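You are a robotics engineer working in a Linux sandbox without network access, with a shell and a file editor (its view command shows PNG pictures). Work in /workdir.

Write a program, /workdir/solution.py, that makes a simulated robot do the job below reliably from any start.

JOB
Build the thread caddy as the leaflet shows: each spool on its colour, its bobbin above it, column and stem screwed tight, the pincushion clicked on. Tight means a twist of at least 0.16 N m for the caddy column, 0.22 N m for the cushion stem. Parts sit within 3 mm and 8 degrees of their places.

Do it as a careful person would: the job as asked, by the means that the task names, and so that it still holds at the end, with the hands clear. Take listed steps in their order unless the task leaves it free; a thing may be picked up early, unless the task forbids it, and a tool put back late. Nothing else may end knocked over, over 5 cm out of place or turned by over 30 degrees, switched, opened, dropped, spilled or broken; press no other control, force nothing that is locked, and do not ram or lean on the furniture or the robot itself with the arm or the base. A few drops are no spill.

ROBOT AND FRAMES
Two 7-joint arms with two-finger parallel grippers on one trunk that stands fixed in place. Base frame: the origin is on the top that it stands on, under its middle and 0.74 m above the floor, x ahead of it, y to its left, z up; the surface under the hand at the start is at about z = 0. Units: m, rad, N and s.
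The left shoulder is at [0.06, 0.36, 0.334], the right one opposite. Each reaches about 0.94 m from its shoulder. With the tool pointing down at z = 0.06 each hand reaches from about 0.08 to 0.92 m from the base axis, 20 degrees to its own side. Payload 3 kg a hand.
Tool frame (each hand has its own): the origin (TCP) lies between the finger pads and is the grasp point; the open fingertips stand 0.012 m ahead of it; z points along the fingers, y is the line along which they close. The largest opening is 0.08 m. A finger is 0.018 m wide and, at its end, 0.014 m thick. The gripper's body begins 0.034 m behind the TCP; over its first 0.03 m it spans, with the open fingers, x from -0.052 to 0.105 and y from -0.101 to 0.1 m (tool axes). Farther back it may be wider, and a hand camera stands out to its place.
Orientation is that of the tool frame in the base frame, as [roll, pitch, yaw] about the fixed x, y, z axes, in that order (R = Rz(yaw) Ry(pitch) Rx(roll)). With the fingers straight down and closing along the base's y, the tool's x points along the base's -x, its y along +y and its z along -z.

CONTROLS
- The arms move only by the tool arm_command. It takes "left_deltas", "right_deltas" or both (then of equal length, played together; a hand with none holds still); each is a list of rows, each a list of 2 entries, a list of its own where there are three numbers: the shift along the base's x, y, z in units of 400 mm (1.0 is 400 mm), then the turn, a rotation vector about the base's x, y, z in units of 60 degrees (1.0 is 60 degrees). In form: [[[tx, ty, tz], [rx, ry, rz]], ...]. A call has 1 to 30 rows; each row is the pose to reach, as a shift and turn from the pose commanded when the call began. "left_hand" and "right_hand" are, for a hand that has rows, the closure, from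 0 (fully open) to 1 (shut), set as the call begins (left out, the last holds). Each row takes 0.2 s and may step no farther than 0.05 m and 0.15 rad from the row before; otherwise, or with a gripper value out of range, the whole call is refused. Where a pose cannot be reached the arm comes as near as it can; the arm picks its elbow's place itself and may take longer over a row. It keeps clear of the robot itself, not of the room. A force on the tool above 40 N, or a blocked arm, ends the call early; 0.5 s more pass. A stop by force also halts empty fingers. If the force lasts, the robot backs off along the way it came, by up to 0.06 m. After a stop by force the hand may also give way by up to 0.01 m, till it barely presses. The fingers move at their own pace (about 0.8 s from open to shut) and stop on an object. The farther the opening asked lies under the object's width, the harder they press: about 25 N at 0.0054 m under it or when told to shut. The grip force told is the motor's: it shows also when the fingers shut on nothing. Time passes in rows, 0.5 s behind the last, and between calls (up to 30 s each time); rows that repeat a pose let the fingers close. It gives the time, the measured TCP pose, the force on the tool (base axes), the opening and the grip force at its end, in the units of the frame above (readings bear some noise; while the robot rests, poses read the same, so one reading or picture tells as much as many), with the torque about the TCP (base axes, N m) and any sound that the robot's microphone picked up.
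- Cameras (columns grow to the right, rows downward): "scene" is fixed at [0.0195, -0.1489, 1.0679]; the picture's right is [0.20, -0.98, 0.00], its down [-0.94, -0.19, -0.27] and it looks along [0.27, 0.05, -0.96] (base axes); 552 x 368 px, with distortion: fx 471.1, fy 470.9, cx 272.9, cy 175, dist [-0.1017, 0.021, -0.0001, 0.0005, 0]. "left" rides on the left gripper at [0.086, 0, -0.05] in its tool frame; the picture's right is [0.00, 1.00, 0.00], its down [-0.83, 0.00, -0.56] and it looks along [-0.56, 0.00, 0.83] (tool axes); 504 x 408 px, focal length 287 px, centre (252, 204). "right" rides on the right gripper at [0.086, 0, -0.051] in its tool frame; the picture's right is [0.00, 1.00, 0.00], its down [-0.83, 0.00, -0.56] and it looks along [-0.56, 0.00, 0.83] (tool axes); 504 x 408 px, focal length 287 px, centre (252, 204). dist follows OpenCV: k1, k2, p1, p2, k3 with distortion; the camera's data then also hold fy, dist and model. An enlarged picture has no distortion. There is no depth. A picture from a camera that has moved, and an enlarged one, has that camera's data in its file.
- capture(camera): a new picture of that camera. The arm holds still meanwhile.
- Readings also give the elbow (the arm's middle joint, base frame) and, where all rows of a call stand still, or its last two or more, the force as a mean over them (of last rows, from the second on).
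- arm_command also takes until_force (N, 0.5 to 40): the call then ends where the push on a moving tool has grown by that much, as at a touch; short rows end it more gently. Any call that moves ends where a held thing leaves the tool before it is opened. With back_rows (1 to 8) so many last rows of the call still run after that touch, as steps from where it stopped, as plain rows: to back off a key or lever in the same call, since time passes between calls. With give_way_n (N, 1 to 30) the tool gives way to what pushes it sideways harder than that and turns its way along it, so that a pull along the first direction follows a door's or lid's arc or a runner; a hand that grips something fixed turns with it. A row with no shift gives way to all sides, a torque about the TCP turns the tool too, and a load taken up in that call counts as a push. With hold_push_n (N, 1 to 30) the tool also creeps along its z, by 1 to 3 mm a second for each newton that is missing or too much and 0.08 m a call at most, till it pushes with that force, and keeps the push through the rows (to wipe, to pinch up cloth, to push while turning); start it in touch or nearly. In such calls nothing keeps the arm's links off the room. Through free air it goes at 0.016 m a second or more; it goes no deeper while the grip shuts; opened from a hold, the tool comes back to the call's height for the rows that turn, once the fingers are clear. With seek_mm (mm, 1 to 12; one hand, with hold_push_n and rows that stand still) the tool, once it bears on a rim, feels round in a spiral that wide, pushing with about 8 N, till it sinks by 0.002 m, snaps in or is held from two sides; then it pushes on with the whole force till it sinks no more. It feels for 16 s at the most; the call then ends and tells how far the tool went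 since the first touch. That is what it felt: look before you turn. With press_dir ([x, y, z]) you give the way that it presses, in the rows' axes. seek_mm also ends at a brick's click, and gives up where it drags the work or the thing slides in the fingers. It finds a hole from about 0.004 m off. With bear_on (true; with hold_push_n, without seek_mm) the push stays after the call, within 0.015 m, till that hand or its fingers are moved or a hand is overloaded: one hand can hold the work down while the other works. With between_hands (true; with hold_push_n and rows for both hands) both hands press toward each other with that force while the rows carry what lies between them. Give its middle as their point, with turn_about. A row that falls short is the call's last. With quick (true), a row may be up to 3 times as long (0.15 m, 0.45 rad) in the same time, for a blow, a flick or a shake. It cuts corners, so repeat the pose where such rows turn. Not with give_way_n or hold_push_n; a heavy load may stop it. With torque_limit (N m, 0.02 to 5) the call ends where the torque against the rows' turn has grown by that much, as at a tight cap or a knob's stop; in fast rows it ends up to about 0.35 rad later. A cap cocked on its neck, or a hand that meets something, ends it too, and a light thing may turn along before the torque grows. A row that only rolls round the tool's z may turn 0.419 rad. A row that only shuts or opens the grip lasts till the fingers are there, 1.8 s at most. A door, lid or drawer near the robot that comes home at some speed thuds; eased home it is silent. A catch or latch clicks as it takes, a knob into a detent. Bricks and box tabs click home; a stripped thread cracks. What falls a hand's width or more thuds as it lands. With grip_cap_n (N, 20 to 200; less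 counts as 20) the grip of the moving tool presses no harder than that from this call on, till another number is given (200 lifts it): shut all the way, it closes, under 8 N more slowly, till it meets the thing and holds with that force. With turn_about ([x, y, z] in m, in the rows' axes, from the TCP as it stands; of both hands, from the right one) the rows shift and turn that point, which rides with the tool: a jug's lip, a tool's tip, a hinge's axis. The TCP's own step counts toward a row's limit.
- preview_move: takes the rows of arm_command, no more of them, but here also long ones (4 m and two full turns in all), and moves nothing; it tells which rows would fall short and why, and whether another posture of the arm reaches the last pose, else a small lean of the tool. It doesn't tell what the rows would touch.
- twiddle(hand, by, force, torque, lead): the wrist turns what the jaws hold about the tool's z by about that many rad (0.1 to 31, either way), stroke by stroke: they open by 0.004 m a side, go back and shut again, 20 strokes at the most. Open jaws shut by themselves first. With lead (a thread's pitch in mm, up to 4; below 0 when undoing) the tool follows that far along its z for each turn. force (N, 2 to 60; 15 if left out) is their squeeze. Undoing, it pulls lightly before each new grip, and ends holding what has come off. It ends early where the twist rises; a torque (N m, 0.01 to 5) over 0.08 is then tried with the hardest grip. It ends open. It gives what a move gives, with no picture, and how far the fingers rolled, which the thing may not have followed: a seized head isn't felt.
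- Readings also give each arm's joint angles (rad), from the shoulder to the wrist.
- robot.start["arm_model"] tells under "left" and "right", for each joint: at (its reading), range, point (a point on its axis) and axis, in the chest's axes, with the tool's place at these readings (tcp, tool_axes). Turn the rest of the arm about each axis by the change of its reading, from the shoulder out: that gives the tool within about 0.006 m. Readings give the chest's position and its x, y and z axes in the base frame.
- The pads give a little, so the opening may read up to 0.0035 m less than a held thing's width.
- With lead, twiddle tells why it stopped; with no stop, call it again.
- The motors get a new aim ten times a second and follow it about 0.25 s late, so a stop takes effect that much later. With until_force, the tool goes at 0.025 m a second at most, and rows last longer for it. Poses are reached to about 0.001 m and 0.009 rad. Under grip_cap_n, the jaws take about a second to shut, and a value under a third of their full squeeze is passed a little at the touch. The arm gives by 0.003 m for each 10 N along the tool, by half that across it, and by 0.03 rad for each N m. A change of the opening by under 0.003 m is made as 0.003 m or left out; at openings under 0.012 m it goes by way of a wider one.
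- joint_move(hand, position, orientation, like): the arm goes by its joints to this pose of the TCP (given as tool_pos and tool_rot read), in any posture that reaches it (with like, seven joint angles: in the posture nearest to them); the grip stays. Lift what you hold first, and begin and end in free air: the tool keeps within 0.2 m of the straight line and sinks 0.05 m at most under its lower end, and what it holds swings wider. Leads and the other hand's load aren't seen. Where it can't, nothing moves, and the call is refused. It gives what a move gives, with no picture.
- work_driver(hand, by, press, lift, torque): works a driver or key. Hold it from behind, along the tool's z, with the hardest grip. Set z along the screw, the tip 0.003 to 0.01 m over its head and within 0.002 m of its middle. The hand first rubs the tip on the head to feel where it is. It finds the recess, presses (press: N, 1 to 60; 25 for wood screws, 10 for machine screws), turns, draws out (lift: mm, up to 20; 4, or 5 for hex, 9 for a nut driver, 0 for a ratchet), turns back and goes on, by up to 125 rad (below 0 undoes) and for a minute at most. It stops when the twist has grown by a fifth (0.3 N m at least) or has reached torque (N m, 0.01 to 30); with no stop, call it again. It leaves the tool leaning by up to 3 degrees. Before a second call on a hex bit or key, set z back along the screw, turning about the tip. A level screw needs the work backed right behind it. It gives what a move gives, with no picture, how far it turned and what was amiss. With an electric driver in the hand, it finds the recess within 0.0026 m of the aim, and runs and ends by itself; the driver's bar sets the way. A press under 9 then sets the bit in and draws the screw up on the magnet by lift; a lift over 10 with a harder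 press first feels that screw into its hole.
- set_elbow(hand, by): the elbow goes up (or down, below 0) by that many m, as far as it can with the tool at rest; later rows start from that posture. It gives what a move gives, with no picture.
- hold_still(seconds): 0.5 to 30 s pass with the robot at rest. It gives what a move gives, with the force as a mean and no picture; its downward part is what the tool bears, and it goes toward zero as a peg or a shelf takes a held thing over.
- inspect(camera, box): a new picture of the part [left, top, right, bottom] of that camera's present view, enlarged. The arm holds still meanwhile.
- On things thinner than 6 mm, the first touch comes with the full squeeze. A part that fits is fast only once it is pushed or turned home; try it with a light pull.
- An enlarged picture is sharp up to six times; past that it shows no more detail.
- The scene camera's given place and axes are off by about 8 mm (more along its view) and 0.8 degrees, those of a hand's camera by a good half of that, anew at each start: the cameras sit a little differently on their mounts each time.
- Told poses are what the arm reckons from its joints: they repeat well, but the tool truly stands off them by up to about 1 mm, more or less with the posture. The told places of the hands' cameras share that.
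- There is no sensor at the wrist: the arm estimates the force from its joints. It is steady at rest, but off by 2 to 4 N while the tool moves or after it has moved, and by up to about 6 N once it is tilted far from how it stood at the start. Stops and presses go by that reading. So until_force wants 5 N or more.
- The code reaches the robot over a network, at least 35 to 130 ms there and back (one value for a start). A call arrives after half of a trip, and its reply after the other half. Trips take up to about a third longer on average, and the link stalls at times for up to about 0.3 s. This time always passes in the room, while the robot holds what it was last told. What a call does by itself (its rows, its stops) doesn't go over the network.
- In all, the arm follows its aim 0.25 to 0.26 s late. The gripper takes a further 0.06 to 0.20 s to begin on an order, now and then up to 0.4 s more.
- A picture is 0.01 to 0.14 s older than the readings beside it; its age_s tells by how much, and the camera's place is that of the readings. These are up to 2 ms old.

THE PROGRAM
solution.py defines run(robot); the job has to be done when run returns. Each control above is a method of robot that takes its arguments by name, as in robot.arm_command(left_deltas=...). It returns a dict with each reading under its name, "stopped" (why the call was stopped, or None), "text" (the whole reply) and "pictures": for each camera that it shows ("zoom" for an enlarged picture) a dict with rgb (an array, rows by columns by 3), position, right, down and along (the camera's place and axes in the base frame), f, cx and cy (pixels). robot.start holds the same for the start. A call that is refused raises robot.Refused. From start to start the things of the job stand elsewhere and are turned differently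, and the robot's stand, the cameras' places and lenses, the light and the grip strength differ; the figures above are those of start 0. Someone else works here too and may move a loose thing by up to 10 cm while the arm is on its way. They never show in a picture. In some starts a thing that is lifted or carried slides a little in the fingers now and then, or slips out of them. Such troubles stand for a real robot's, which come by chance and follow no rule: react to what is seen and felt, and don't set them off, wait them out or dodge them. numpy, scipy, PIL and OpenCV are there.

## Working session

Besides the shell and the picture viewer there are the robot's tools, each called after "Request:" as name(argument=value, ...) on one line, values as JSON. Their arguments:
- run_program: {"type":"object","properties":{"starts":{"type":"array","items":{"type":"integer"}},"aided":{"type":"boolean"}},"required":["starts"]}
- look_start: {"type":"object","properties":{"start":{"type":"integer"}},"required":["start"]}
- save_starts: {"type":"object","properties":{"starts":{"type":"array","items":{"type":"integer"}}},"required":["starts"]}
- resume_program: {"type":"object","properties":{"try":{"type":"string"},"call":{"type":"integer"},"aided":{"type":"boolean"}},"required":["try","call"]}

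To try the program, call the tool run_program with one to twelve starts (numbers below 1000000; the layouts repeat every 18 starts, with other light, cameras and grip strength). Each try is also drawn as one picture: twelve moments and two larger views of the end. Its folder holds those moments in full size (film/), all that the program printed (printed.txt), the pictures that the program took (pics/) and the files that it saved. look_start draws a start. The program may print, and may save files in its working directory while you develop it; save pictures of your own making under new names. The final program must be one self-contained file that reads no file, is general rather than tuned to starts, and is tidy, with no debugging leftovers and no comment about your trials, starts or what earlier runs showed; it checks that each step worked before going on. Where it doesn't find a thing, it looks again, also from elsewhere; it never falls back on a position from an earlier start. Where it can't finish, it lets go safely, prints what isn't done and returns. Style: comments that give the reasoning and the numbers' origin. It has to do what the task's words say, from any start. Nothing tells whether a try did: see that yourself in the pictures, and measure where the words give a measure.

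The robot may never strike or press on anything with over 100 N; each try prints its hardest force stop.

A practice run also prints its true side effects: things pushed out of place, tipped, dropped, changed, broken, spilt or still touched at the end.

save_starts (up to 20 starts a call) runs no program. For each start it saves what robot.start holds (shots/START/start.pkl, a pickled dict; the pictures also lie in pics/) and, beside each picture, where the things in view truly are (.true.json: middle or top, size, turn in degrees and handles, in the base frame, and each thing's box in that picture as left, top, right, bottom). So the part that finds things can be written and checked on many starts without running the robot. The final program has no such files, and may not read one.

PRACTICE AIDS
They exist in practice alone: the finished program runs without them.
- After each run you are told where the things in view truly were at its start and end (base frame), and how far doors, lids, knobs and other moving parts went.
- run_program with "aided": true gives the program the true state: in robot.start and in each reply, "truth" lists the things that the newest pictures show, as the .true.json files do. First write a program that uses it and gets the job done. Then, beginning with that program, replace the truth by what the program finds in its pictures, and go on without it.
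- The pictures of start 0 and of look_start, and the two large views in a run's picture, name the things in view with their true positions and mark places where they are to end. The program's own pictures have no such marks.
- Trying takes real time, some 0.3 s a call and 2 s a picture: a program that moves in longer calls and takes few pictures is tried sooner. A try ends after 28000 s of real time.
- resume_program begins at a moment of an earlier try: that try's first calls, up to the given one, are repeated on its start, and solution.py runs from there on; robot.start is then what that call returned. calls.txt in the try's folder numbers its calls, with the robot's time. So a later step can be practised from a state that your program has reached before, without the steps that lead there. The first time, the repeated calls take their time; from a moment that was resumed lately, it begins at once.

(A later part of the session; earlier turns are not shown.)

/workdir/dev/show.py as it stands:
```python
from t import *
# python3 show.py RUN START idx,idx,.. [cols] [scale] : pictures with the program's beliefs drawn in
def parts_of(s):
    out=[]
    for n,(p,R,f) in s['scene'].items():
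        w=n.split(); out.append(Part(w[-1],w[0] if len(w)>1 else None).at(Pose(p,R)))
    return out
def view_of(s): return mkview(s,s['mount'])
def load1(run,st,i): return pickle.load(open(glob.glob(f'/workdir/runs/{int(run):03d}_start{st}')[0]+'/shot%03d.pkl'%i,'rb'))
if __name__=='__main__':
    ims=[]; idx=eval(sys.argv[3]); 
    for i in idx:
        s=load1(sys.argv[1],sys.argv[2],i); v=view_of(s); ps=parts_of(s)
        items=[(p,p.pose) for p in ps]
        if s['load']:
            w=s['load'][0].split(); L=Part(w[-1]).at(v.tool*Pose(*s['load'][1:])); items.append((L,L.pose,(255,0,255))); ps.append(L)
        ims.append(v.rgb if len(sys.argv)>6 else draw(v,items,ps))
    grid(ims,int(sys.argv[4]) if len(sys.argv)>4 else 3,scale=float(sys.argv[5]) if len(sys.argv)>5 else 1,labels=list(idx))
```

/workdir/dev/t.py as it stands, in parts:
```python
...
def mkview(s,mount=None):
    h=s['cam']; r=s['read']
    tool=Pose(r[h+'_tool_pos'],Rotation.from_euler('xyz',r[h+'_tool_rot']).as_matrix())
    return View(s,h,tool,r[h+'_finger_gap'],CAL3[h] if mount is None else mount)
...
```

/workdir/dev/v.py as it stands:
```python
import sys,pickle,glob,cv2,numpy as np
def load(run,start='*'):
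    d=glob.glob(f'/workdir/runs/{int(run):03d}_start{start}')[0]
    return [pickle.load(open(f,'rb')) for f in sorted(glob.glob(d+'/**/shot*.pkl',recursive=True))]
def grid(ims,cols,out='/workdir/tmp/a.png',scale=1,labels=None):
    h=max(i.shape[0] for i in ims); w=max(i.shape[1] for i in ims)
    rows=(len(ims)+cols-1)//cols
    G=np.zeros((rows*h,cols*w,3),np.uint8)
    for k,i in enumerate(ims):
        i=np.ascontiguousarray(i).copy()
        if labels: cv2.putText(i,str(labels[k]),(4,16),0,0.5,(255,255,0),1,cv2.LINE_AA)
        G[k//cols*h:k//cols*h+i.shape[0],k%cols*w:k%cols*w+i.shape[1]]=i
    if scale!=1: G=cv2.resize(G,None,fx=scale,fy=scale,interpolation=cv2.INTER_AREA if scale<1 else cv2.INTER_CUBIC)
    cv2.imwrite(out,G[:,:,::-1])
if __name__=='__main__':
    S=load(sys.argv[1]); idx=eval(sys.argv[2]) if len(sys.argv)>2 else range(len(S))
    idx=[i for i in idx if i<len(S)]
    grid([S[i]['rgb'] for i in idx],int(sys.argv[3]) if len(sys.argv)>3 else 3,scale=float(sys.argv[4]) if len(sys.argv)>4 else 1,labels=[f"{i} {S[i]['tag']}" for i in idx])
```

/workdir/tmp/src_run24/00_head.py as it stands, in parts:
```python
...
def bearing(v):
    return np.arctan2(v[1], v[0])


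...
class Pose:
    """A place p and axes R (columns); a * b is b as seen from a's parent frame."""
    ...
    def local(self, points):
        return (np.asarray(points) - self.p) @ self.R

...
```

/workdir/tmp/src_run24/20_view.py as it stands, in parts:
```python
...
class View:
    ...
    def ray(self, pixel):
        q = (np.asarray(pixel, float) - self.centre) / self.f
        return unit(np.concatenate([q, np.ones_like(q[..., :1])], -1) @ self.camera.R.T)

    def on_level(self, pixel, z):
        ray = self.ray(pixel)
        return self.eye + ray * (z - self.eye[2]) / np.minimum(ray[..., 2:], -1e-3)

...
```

View /workdir/tmp/a.png

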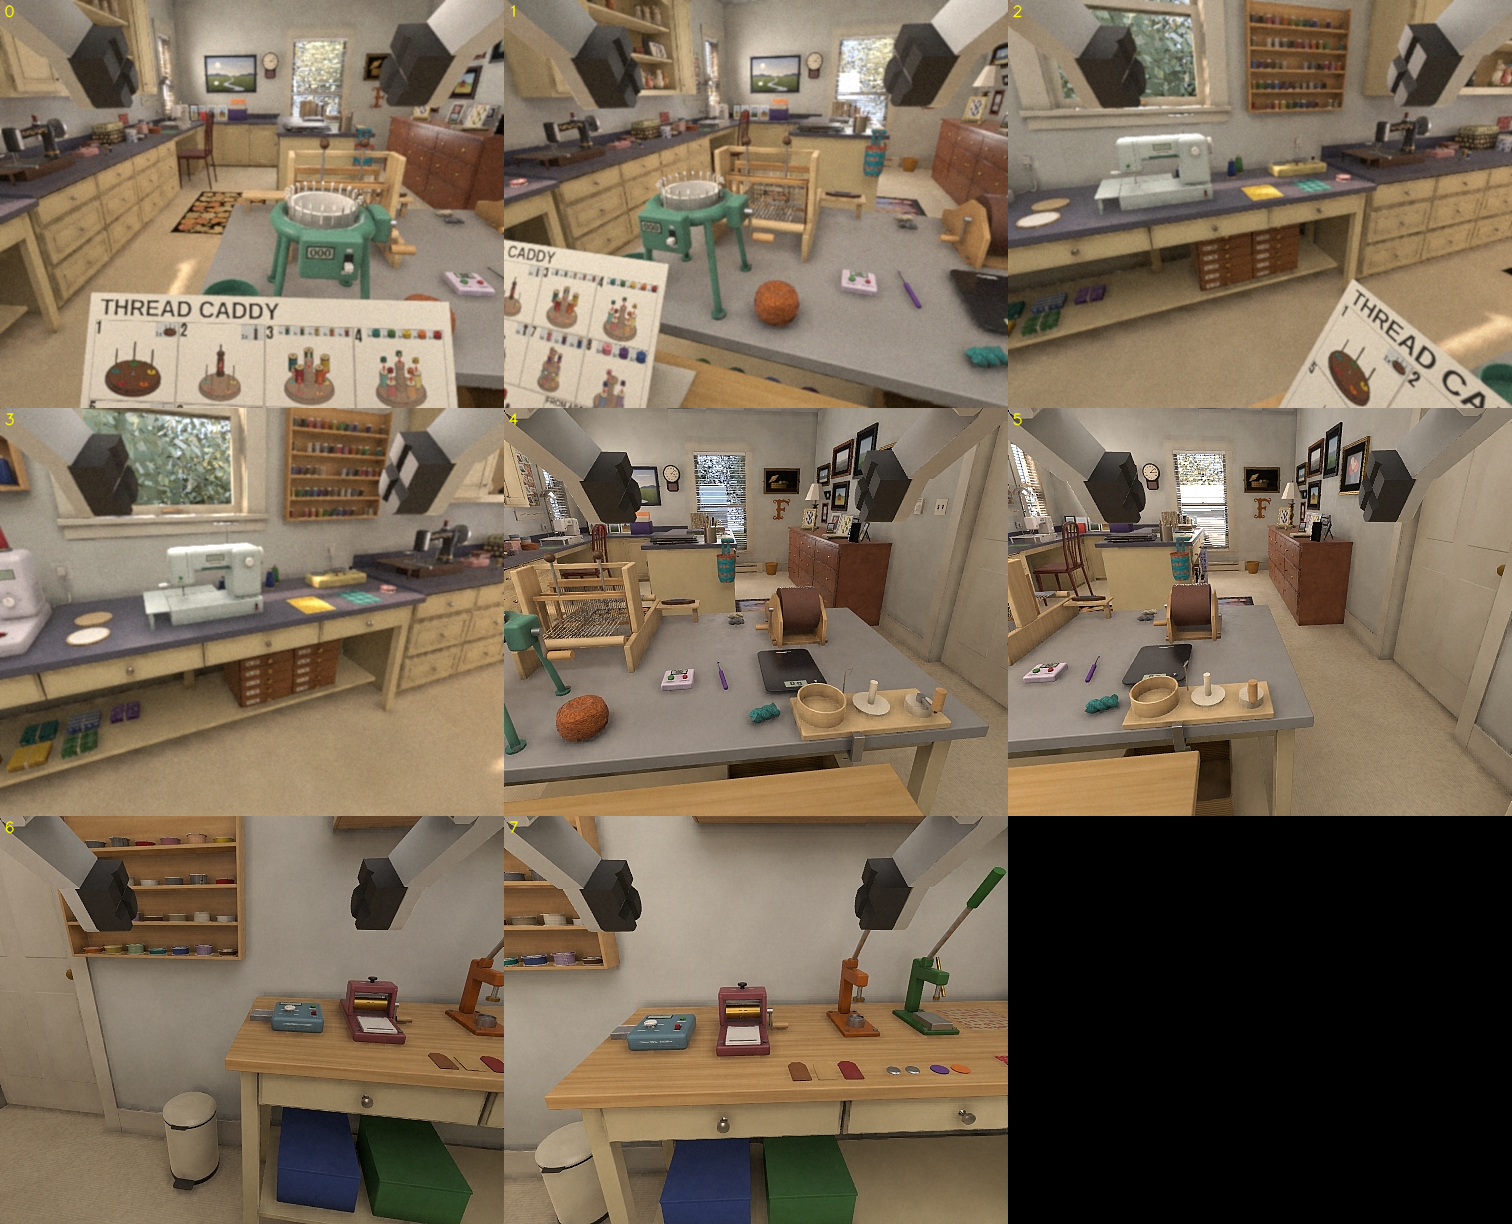

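```bash
cd /workdir && grep -n -B8 -A6 -i "force" runs/025_start22/log.txt | grep -v "'force'\|until_force" | cut -c1-260 | tail -70; cat dev/t.py
```

```text
389-  c279 t687 r arm_c  -> [253.4 249.1 251.9] gap 58.3 F[ 0.1  0.4 -1. ] g0  
390-  c280 t688 r arm_c  -> [253.4 249.4 251.8] gap 58.3 F[-0.1  0.3 -0.8] g0  
391-  shot 82 f 613
--
423-  shot 90 f 287
424-  c311 t734 r joint  -> [419.2 -11.6 384.4] gap 58.3 F[-0.5 -1.8 -1.5] g0  
425-  c312 t737 r joint  -> [263.8 227.9 338.3] gap 58.3 F[-0.7 -1.1 -0.7] g0  
426-  shot 91 f 984
427-  NOT ON PIN 0.20
428-  c314 t749 r joint  -> [ 616.3 -286.1  606.3] gap 58.3 F[-0.6 -0.8 -0.2] g0  
429-  c315 t751 r joint  -> [ 245.7 -792.   713. ] gap 58.3 F[ 1.2  0.2 -1.1] g0  
430-  c316 t754 l joint  -> [626.8 566.4 635.6] gap 41.0 F[-1.2 -0.8  0.3] g0  
431:  c317 t756 l joint  -> [786.5 438.6 280.9] gap 41.0 F[-0.2 -1.3  5. ] g1 dq 0.19 stopped (left hand): the force on the tool passed its limit at 105 N (the readings are from after the stop); the commanded pose is now the measured on
432:  SETBACK in recover : the left arm was stopped: stopped (left hand): the force on the tool passed its limit at 105 N (the readings are from after the stop); the commanded pose is now the measured one (last agreement -0.02)
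433-  RECOVER
434-  c318 t757 l hold_ {'seconds': 1.0} -> [786.5 438.6 281. ] gap 41.0 F[-0.3 -1.3  4.8] g0  
435-  c319 t760 l joint  -> [624.4 467.3 368.5] gap 41.0 F[-0.3 -0.7  0.3] g0  
436-  c320 t763 l joint  -> [400.  449.7 359.3] gap 41.0 F[-1.1  0.1  1.7] g0  
437-  shot 92 f 287
438-  c322 t765 l joint  -> [400.2 119.6 359.8] gap 41.0 F[-0.6  1.7  1.4] g0  
--
460-  c344 t797 r joint  -> [419.3 -11.9 383.9] gap 58.3 F[ 0.1 -1.7 -0.8] g0  
461-  c345 t799 r joint  -> [263.6 227.7 338. ] gap 58.3 F[ 0.1 -0.1 -0.6] g0  
462-  shot 100 f 984
463-  NOT ON PIN 0.22
464-  c347 t811 r joint  -> [577.3 -64.7 523.4] gap 58.3 F[-0.1 -1.9 -0.4] g0  
465-  c348 t814 r joint  -> [ 562.7 -500.2  667.1] gap 58.3 F[-0.4  0.3 -0.8] g0  
466-  c349 t815 r joint  -> [ 246.6 -790.2  711.8] gap 58.3 F[ 0.4 -0.4 -1.3] g0  
467-  c350 t818 l joint  -> [627.1 570.7 632.4] gap 41.0 F[ 0.4 -0.3 -0.3] g0  
468:  c351 t821 l joint  -> [785.9 439.5 281. ] gap 41.0 F[-2.6 -1.5  2.5] g1 dq 0.19 stopped (left hand): the force on the tool passed its limit at 121 N (the readings are from after the stop); the commanded pose is now the measured on
469:  SETBACK in recover : the left arm was stopped: stopped (left hand): the force on the tool passed its limit at 121 N (the readings are from after the stop); the commanded pose is now the measured one (last agreement -0.04)
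470-  RECOVER
471-  c352 t822 l hold_ {'seconds': 1.0} -> [786.  439.4 281. ] gap 41.0 F[-1.6 -1.6  1. ] g0  
472-  c353 t826 l joint  -> [624.5 470.4 367.2] gap 41.0 F[-0.1 -0.2  1.6] g0  
473-  c354 t828 l joint  -> [399.6 450.1 360.1] gap 41.0 F[ 0.2 -0.3  2.5] g0  
474-  shot 101 f 287
475-  c356 t830 l joint  -> [399.9 120.2 360. ] gap 41.0 F[0.3 0.  1.9] g0  
--
517-     purple bobbin [242.4 412.8 4.0 | ax 0.0 0.0 | yaw -1.7]
518-     blue bobbin [239.1 -41.2 4.0 | ax 0.0 0.0 | yaw 2.0]
519-     cushion [370.0 526.6 4.0 | ax 0.0 0.0 | yaw -2.7]
520-  MISSING []
521-  c381 t867 r arm_c {'right_hand': 0.275} -> [265.3 272.6 338.2] gap 58.3 F[ 0.5 -0.7 -0.6] g0  
522-  c382 t868 r joint  -> [253.6 250.  263.6] gap 58.3 F[-0.6 -0.4 -1. ] g0  
523-  shot 110 f 665
524-  LOCATE 0.68 stem [254.1 250.8 135.6 | ax -0.0 0.0 | yaw -1.8]
526-  FEEL left -0.6
527-  shot 111 f 591
528-  LOCATE 0.66 stem [254.5 250.5 135.9 | ax -0.0 0.0 | yaw -1.8]
529-  c387 t871 r arm_c  -> [254.2 250.8 238.8] gap 58.3 F[-0.2  0.   0.5] g0  
531-  FEEL left -0.2
532-  c389 t874 r arm_c {'right_hand': 1.0} -> [254.5 250.8 213.9] gap 46.4 F[ 0.2 -0.5  1.3] g38  
533-  c390 t876 r arm_c {'hold_push_n': 6} -> [254.5 251.  213.9] gap 46.4 F[-0.4 -2.2  5.2] g38  
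534-  shot 112 f 506
535-  c392 t877 r arm_c {'right_hand': 1.0} -> [254.5 251.  213.9] gap 46.4 F[-0.5 -2.4  5.3] g38  
536-  c393 t878 r arm_c  -> [254.4 251.  213.9] gap 46.4 F[ 0.5 -2.1  4.7] g38  
537-  c394 t880 r arm_c {'right_hand': 0.21250000000000002} -> [254.4 251.  213.8] gap 62.6 F[ 0.  -0.7  1. ] g0  
538-  shot 113 f 504
540-     TEXT fingers rolled: 0.017 strokes: 2
541-  shot 114 f 502
543-     TEXT fingers rolled: 0.017 strokes: 2
544-  shot 115 f 498
546-     TEXT fingers rolled: 0.593 strokes: 1
547-  shot 116 f 495
549-     TEXT fingers rolled: 0.593 strokes: 1
550-  shot 117 f 497
551-  c404 t921 r arm_c {'right_hand': 0.275} -> [253.6 251.5 213. ] gap 58.3 F[-0.5 -0.2 -0.6] g0  
552-  c405 t922 r arm_c  -> [253.5 250.9 253.6] gap 58.3 F[ 0.  -0.9 -2.3] g0  
553-  c406 t922 r arm_c  -> [253.5 250.9 253.3] gap 58.3 F[ 0.  -0.8 -2.3] g0  
554-  shot 118 f 620
import glob,sys
exec(''.join(open(f).read() for f in sorted(glob.glob('/workdir/src/[0-8]*.py'))))
from v import *
np.set_printoptions(precision=2,suppress=True,linewidth=170)
CAL3={'right':np.r_[np.array([3,-2.1,7])*MM,np.radians([.64,-.28,-.1])],'left':np.r_[np.array([-2.9,.7,-2.1])*MM,np.radians([-.1,-.17,.35])]}
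def mkview(s,mount=None):
    h=s['cam']; r=s['read']
    tool=Pose(r[h+'_tool_pos'],Rotation.from_euler('xyz',r[h+'_tool_rot']).as_matrix())
    return View(s,h,tool,r[h+'_finger_gap'],CAL3[h] if mount is None else mount)
def draw(view,items,others=(),k=1):
    im=cv2.resize(view.rgb,None,fx=k,fy=k,interpolation=cv2.INTER_CUBIC)
    for part,pose,*col in items:
        _,px,_=outline(view,part,pose,[o for o in others if o is not part])
        for p in (px+0.5)*k-0.5: cv2.circle(im,tuple(np.round(p*16).astype(int)),10,col[0] if col else (0,255,255),-1,cv2.LINE_AA,4)
    return im
```

```bash
cd /workdir && grep -n "^ *31[5-9]\|^ *35[0-2]" runs/025_start22/calls.txt | cut -c1-400; cd dev; python - <<'E'
from v import *
S=load(26,22)
ims=[cv2.resize(S[i]['rgb'][::-1,::-1],None,fx=2,fy=2,interpolation=cv2.INTER_CUBIC) for i in (0,1)]
grid(ims,2)
E
```

```text
315:315 751.3 s joint_move
316:316 753.7 s joint_move
317:317 755.9 s joint_move
318:318 757.4 s hold_still
319:319 760.1 s joint_move
350:350 818.4 s joint_move
351:351 820.6 s joint_move
352:352 822.1 s hold_still
```

View /workdir/tmp/a.png

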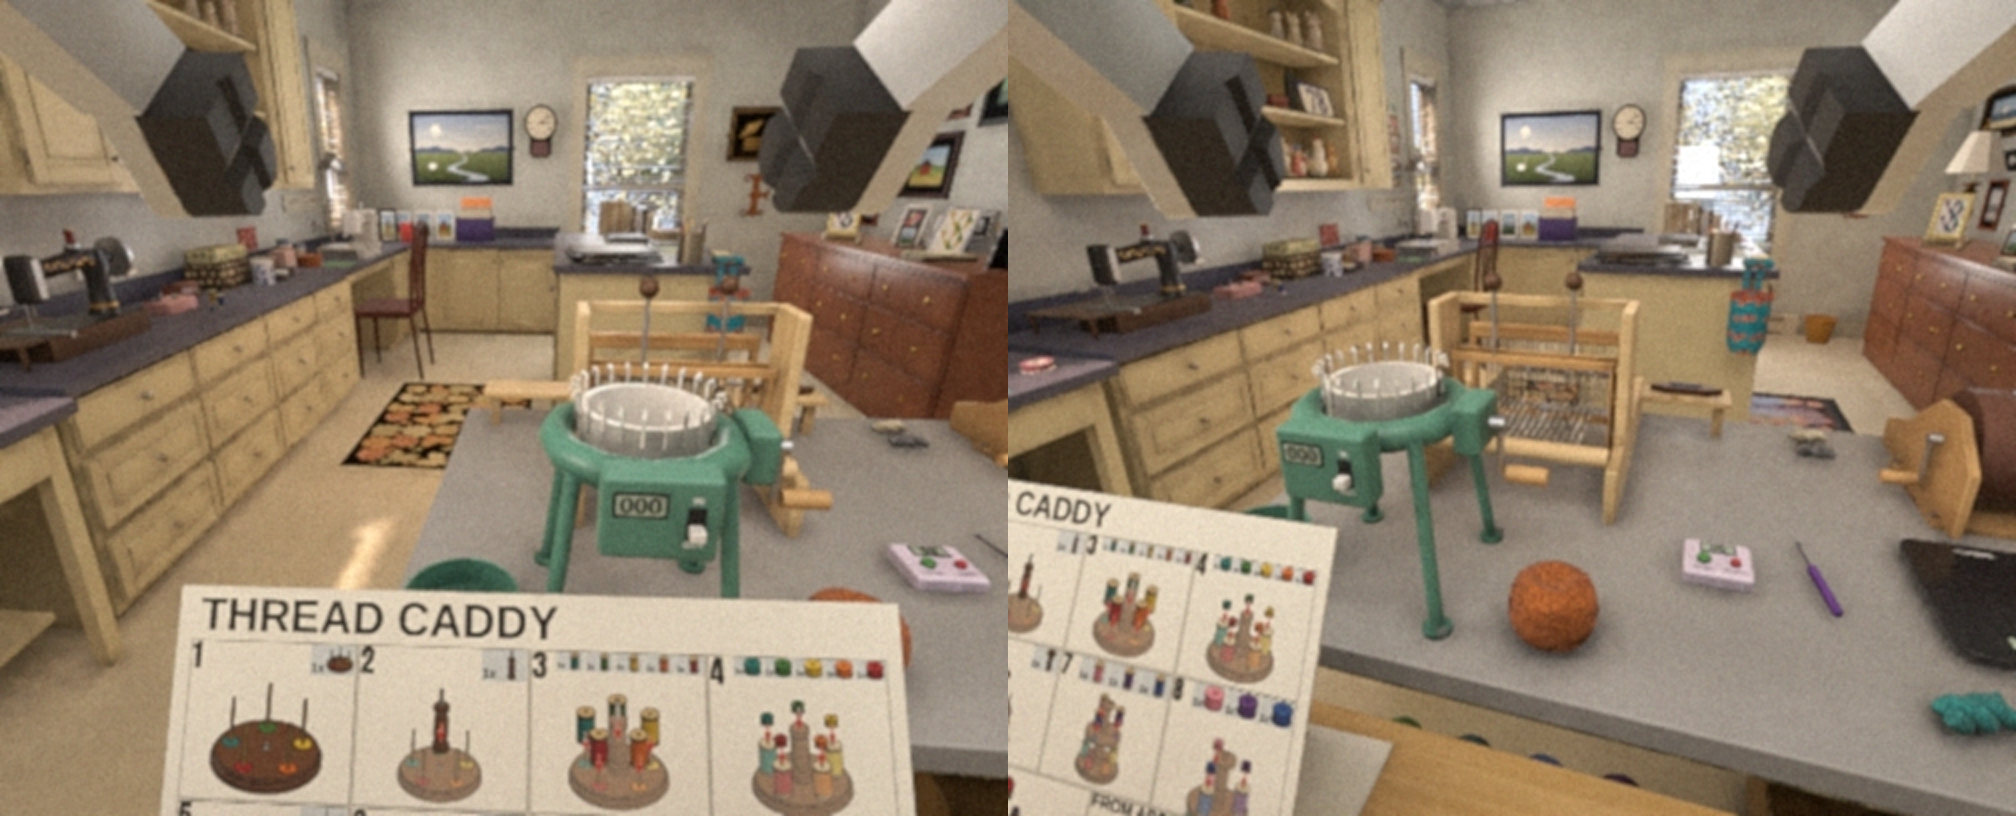

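```bash
cd /workdir/dev; cat r1.py; python - <<'E'
from t import *
S=load(26,22)
D=pickle.load(open('/workdir/runs/025_start22/state.pkl','rb'))
V=[mkview(s,D['mounts'][0 if s['cam']=='left' else 1]) for s in S]
def px(u,v): return np.array([504-1-u/2,408-1-v/2])
def tri(*obs):
    A=np.zeros((3,3));b=np.zeros(3)
    for i,u,v in obs:
        r=V[i].ray(px(u,v)); M=np.eye(3)-np.outer(r,r); A+=M; b+=M@V[i].eye
    return np.linalg.solve(A,b)
np.set_printoptions(precision=3)
c=tri((0,897,605),(1,329,527)); print('leaflet tr',c)
print('knit',tri((0,640,505),(1,293,455)))
print('foot',V[1].on_level(px(384,743),0.003))
tl=V[0].on_level(px(184,585),c[2]); print('tl',tl)
T=Pose(*D['trays'][0]); print(T.p,np.degrees(bearing(T.R[:,0])),T.local(c),T.local(tl),T.local(np.array([.786,.439,.281])))
E
```

```text
from s12 import *
from show import load1
def restore(run,st,i):
    s=load1(run,st,i); sc,arms=world(st)
    N={p.name:p for p in (sc.base,*sc.parts)}
    for p in N.values():
        p.pose=None
        if p.name in s['scene']:
            x,R,f=s['scene'][p.name]; p.pose=Pose(x,Rotation.from_matrix(R).as_matrix()); p.fitted=f
    arms[0].readings.update(s['read']); a=arms[HANDS.index(s['cam'])]
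    for b in arms: b.aim=b.tool
    if s['load']: a.load=N[s['load'][0]]; a.hold=Pose(*s['load'][1:])
    return sc,arms,a
if __name__=='__main__':
  for i,spot in ((184,Pose((.4146,.1809,0))),(55,None),(85,None)):
    sc,arms,a=restore(15,22,i)
    sp,way=destination(a,spot,a.load); print(i,desc(way),'q',a.q,'goal',way.above)
    space=Space(a,a.other.q); print(' rooms',space.room(a.q,a.boxes(),sc.safe_level)*1000,space.room(way.above,a.boxes(),sc.safe_level)*1000)
    t=time.time()
    try: r=a.free_route(way.above); print(' route',len(r),np.array(r))
    except Setback as e: print(e)
    print(time.time()-t)
leaflet tr [0.635 0.366 0.265]
knit [0.752 0.507 0.244]
foot [0.676 0.373 0.003]
tl [0.571 0.782 0.265]
[0.283 0.513 0.   ] 1.8052796310895889 [ 0.347 -0.157  0.265] [0.296 0.26  0.265] [ 0.5   -0.089  0.281]
```

```bash
cd /workdir/dev; python - <<'E'
from v import *
S=load(26,22)+load(26,1)
ims=[cv2.resize(S[i]['rgb'][::-1,::-1],None,fx=2,fy=2,interpolation=cv2.INTER_CUBIC) for i in (4,5,8,9)]
grid(ims,2)
E
```

```text
(no output)
```

View /workdir/tmp/a.png

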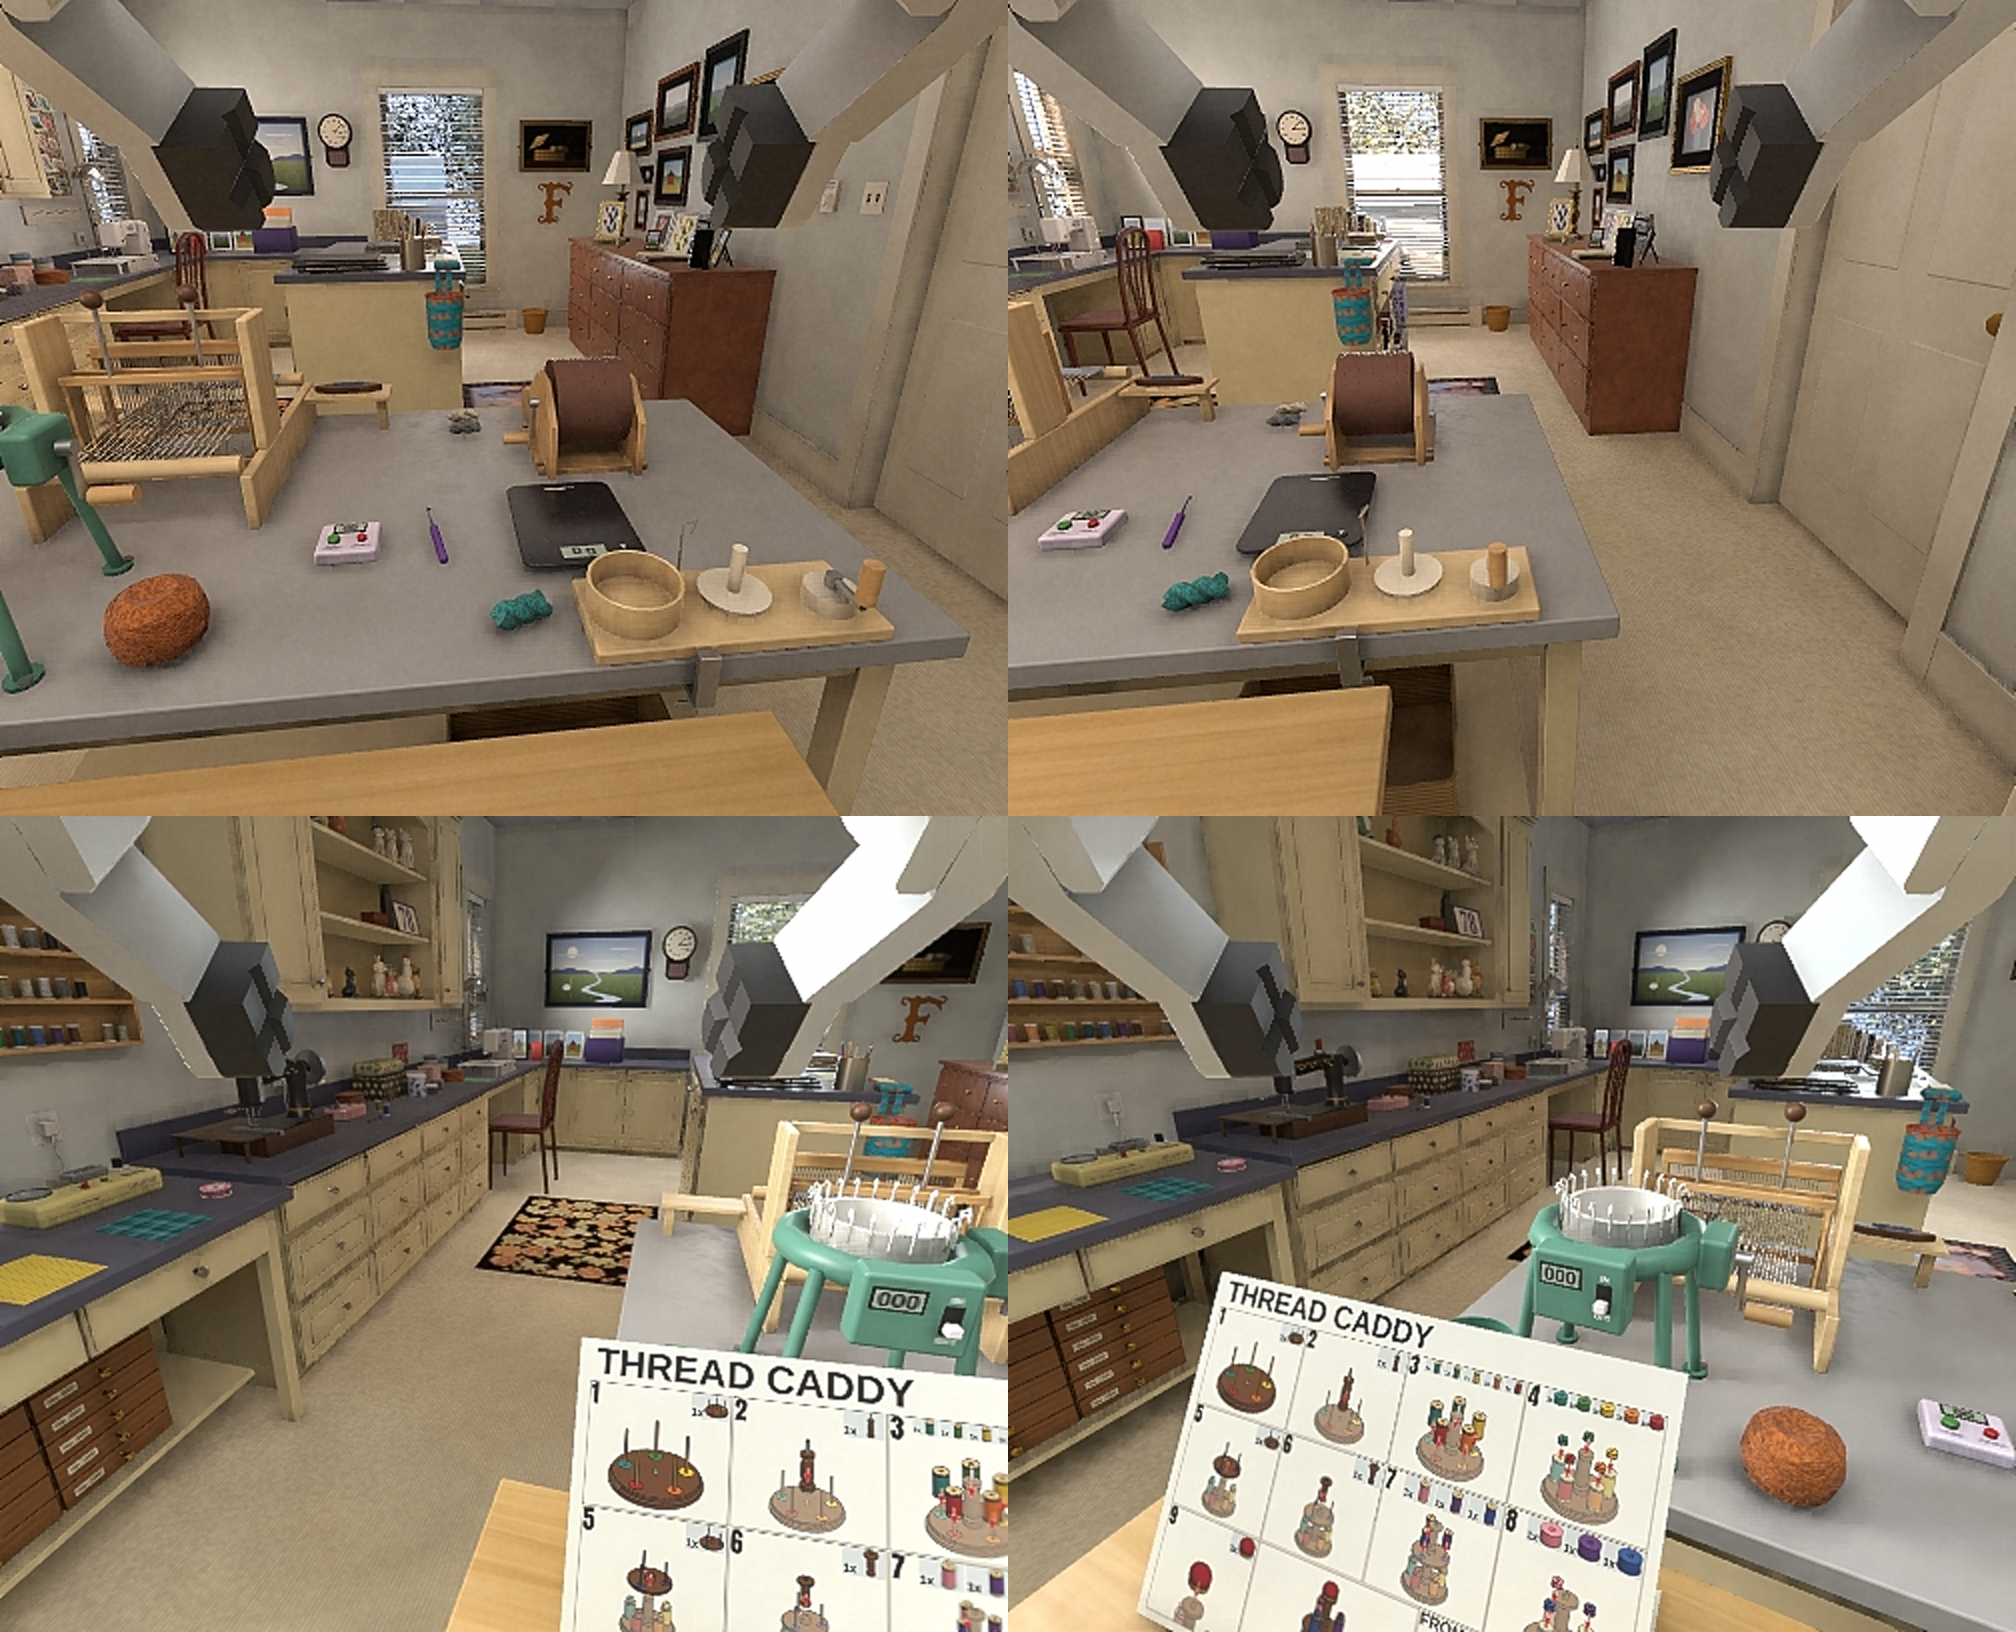

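```bash
cd /workdir/dev; cat s12.py | head -40; ls ../runs/*/state.pkl; python - <<'E'
from t import *
np.set_printoptions(precision=3)
def px(u,v): return np.array([504-1-u/2,408-1-v/2])
def tri(*obs):
    A=np.zeros((3,3));b=np.zeros(3)
    for i,u,v in obs:
        r=V[i].ray(px(u,v)); M=np.eye(3)-np.outer(r,r); A+=M; b+=M@V[i].eye
    return np.linalg.solve(A,b)
S=load(26,22)
D=pickle.load(open('/workdir/runs/025_start22/state.pkl','rb'))
V=[mkview(s,D['mounts'][0 if s['cam']=='left' else 1]) for s in S]
B=Pose(*D['parts']['base'][:2]); print('base',B.p,np.degrees(bearing(B.R[:,0])))
for n,p in dict(corner=tri((4,967,634),(5,1618-1008,617)),owncorner=tri((4,768,712),(5,1390-1008,688)),crank=tri((4,875,563),(5,1498-1008,545)),hook=tri((4,695,520),(5,1367-1008,507)),
   counter=tri((4,350,527),(5,1085-1008,513)),knit=tri((0,640,505),(1,293,455)),knob=tri((0,648,287),(1,1492-1008,282)),needle=tri((0,650,400),(1,1383-1008,378)),handle=tri((0,808,500),(1,1525-1008,474))).items(): print(n,p,B.local(p))
S=load(26,1); V=[mkview(s,np.zeros(6)) for s in S]
print('start1 knit',tri((0,897,1300-816),(1,1560-1008,1277-816)),'knob',tri((0,860,1110-816),(1,1706-1008,1109-816)),'leaf tl',tri((0,582,1338-816),(1,1222-1008,1273-816)),'table corner',V[0].on_level(px(502,1482-816),0))
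E
```

```text
from s5 import *
import os
class FakeRobot:
    def __init__(s,st): s.start=pickle.load(open(f'/workdir/shots/{st%18}/start.pkl','rb'))
def world(st):
    rb=FakeRobot(st); rd=dict(rb.start)
    sc=Scene(); arms=[Arm(rb,h,rd,sc) for h in HANDS]; arms[0].other,arms[1].other=arms[1],arms[0]
    for h in HANDS: rd[h+'_joint angles']=PARKED
    st_files=sorted(glob.glob(f'/workdir/runs/*_start{st}/state.pkl'))
    if st_files and not os.path.exists(f'../tmp/scene{st}.pkl'):
        D=pickle.load(open(st_files[-1],'rb')); d=([D['parts'][p.name][:2] if p.name in D['parts'] else None for p in (sc.base,*sc.parts)],D['trays'])
    else:
      try: d=pickle.load(open(f'../tmp/scene{st}.pkl','rb'))
      except FileNotFoundError:
        S,V,B,out=prep(st); sc.base.pose=B.pose; sc.find_trays(V); sc.find_parts(V)
        d=([(p.pose.p,p.pose.R) if p.pose else None for p in (sc.base,*sc.parts)],[(t.pose.p,t.pose.R) for t in sc.trays],sc.fixed); pickle.dump(d,open(f'../tmp/scene{st}.pkl','wb'))
    for p,x in zip((sc.base,*sc.parts),d[0]): p.pose=x and Pose(*x)
    sc.trays=[Part('tray').at(Pose(*x)) for x in d[1]]
    if len(sc.trays)==2: sc.fixed=np.vstack([POST,as_balls(sc.trays[0].pose(LEAFLET_ROOM),3*MM),as_balls(sc.trays[1].pose(CLOTH_ROOM),3*MM)])
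    sc.surveyed=True
    return sc,arms
def desc(w): 
    return f"{w.arm.hand[0]} {w.cost:.2f} hd {np.degrees(bearing(-w.tool.R[:,0])):4.0f} p {np.arcsin(-w.tool.R[2,0]):.2f} d{w.drop*1000:.0f}"
if __name__=='__main__':
  for st in map(int,sys.argv[1:]):
    sc,arms=world(st); print('START',st,sc.base.pose.p,len(sc.trays),len(sc.balls())); t0=time.time()
    for part in sc.parts:
        t=time.time(); line=f'{part.name:14}'; hard=False
        if part.pose is not None:
            line+=f'{part.pose.p[:2]}'
            for k in range(6):
                T=plan(arms,part)
                if T is None: line+=' FAIL'; hard=True; break
                hard|=T.cost>4 or T.spot is not None
                line+=f' | {T.part.name if T.part is not part else ""} {desc(T.take)} > {desc(T.put)}'
                if T.spot is None: break
                line+=f' to {T.spot.p[:2]}'; T.part.pose=T.spot
        else: line+=' MISSING'; hard=True
        if hard or os.environ.get('ALL'): print(line,f'{time.time()-t:.1f}s',flush=True)
        part.pose=part.home; part.fitted=True
../runs/011_start3/state.pkl
../runs/012_start0/state.pkl
../runs/012_start1/state.pkl
../runs/012_start2/state.pkl
../runs/012_start3/state.pkl
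../runs/015_start18/state.pkl
../runs/015_start20/state.pkl
../runs/015_start22/state.pkl
../runs/015_start26/state.pkl
../runs/017_start18/state.pkl
../runs/017_start20/state.pkl
../runs/017_start22/state.pkl
../runs/017_start5/state.pkl
../runs/022_start22/state.pkl
../runs/024_start12/state.pkl
../runs/024_start13/state.pkl
../runs/024_start15/state.pkl
../runs/024_start9/state.pkl
../runs/025_start15/state.pkl
../runs/025_start18/state.pkl
../runs/025_start20/state.pkl
../runs/025_start22/state.pkl
../runs/025_start27/state.pkl
../runs/025_start31/state.pkl
base [ 0.252  0.252 -0.   ] 6.326262020289133
corner [ 0.868 -0.631  0.014] [ 0.515 -0.945  0.014]
owncorner [ 0.787 -0.372 -0.011] [ 0.463 -0.679 -0.011]
crank [ 0.849 -0.489  0.127] [ 0.512 -0.802  0.127]
hook [ 0.931 -0.327  0.128] [ 0.611 -0.65   0.128]
counter [1.04  0.115 0.053] [ 0.768 -0.223  0.053]
knit [0.752 0.507 0.244] [0.525 0.198 0.244]
knob [1.181 0.497 0.35 ] [0.95  0.141 0.35 ]
needle [0.884 0.498 0.286] [0.655 0.175 0.286]
handle [0.901 0.329 0.184] [0.654 0.006 0.184]
start1 knit [0.851 0.267 0.234] knob [1.27  0.179 0.339] leaf tl [0.695 0.545 0.256] table corner [0.795 0.627 0.   ]
```

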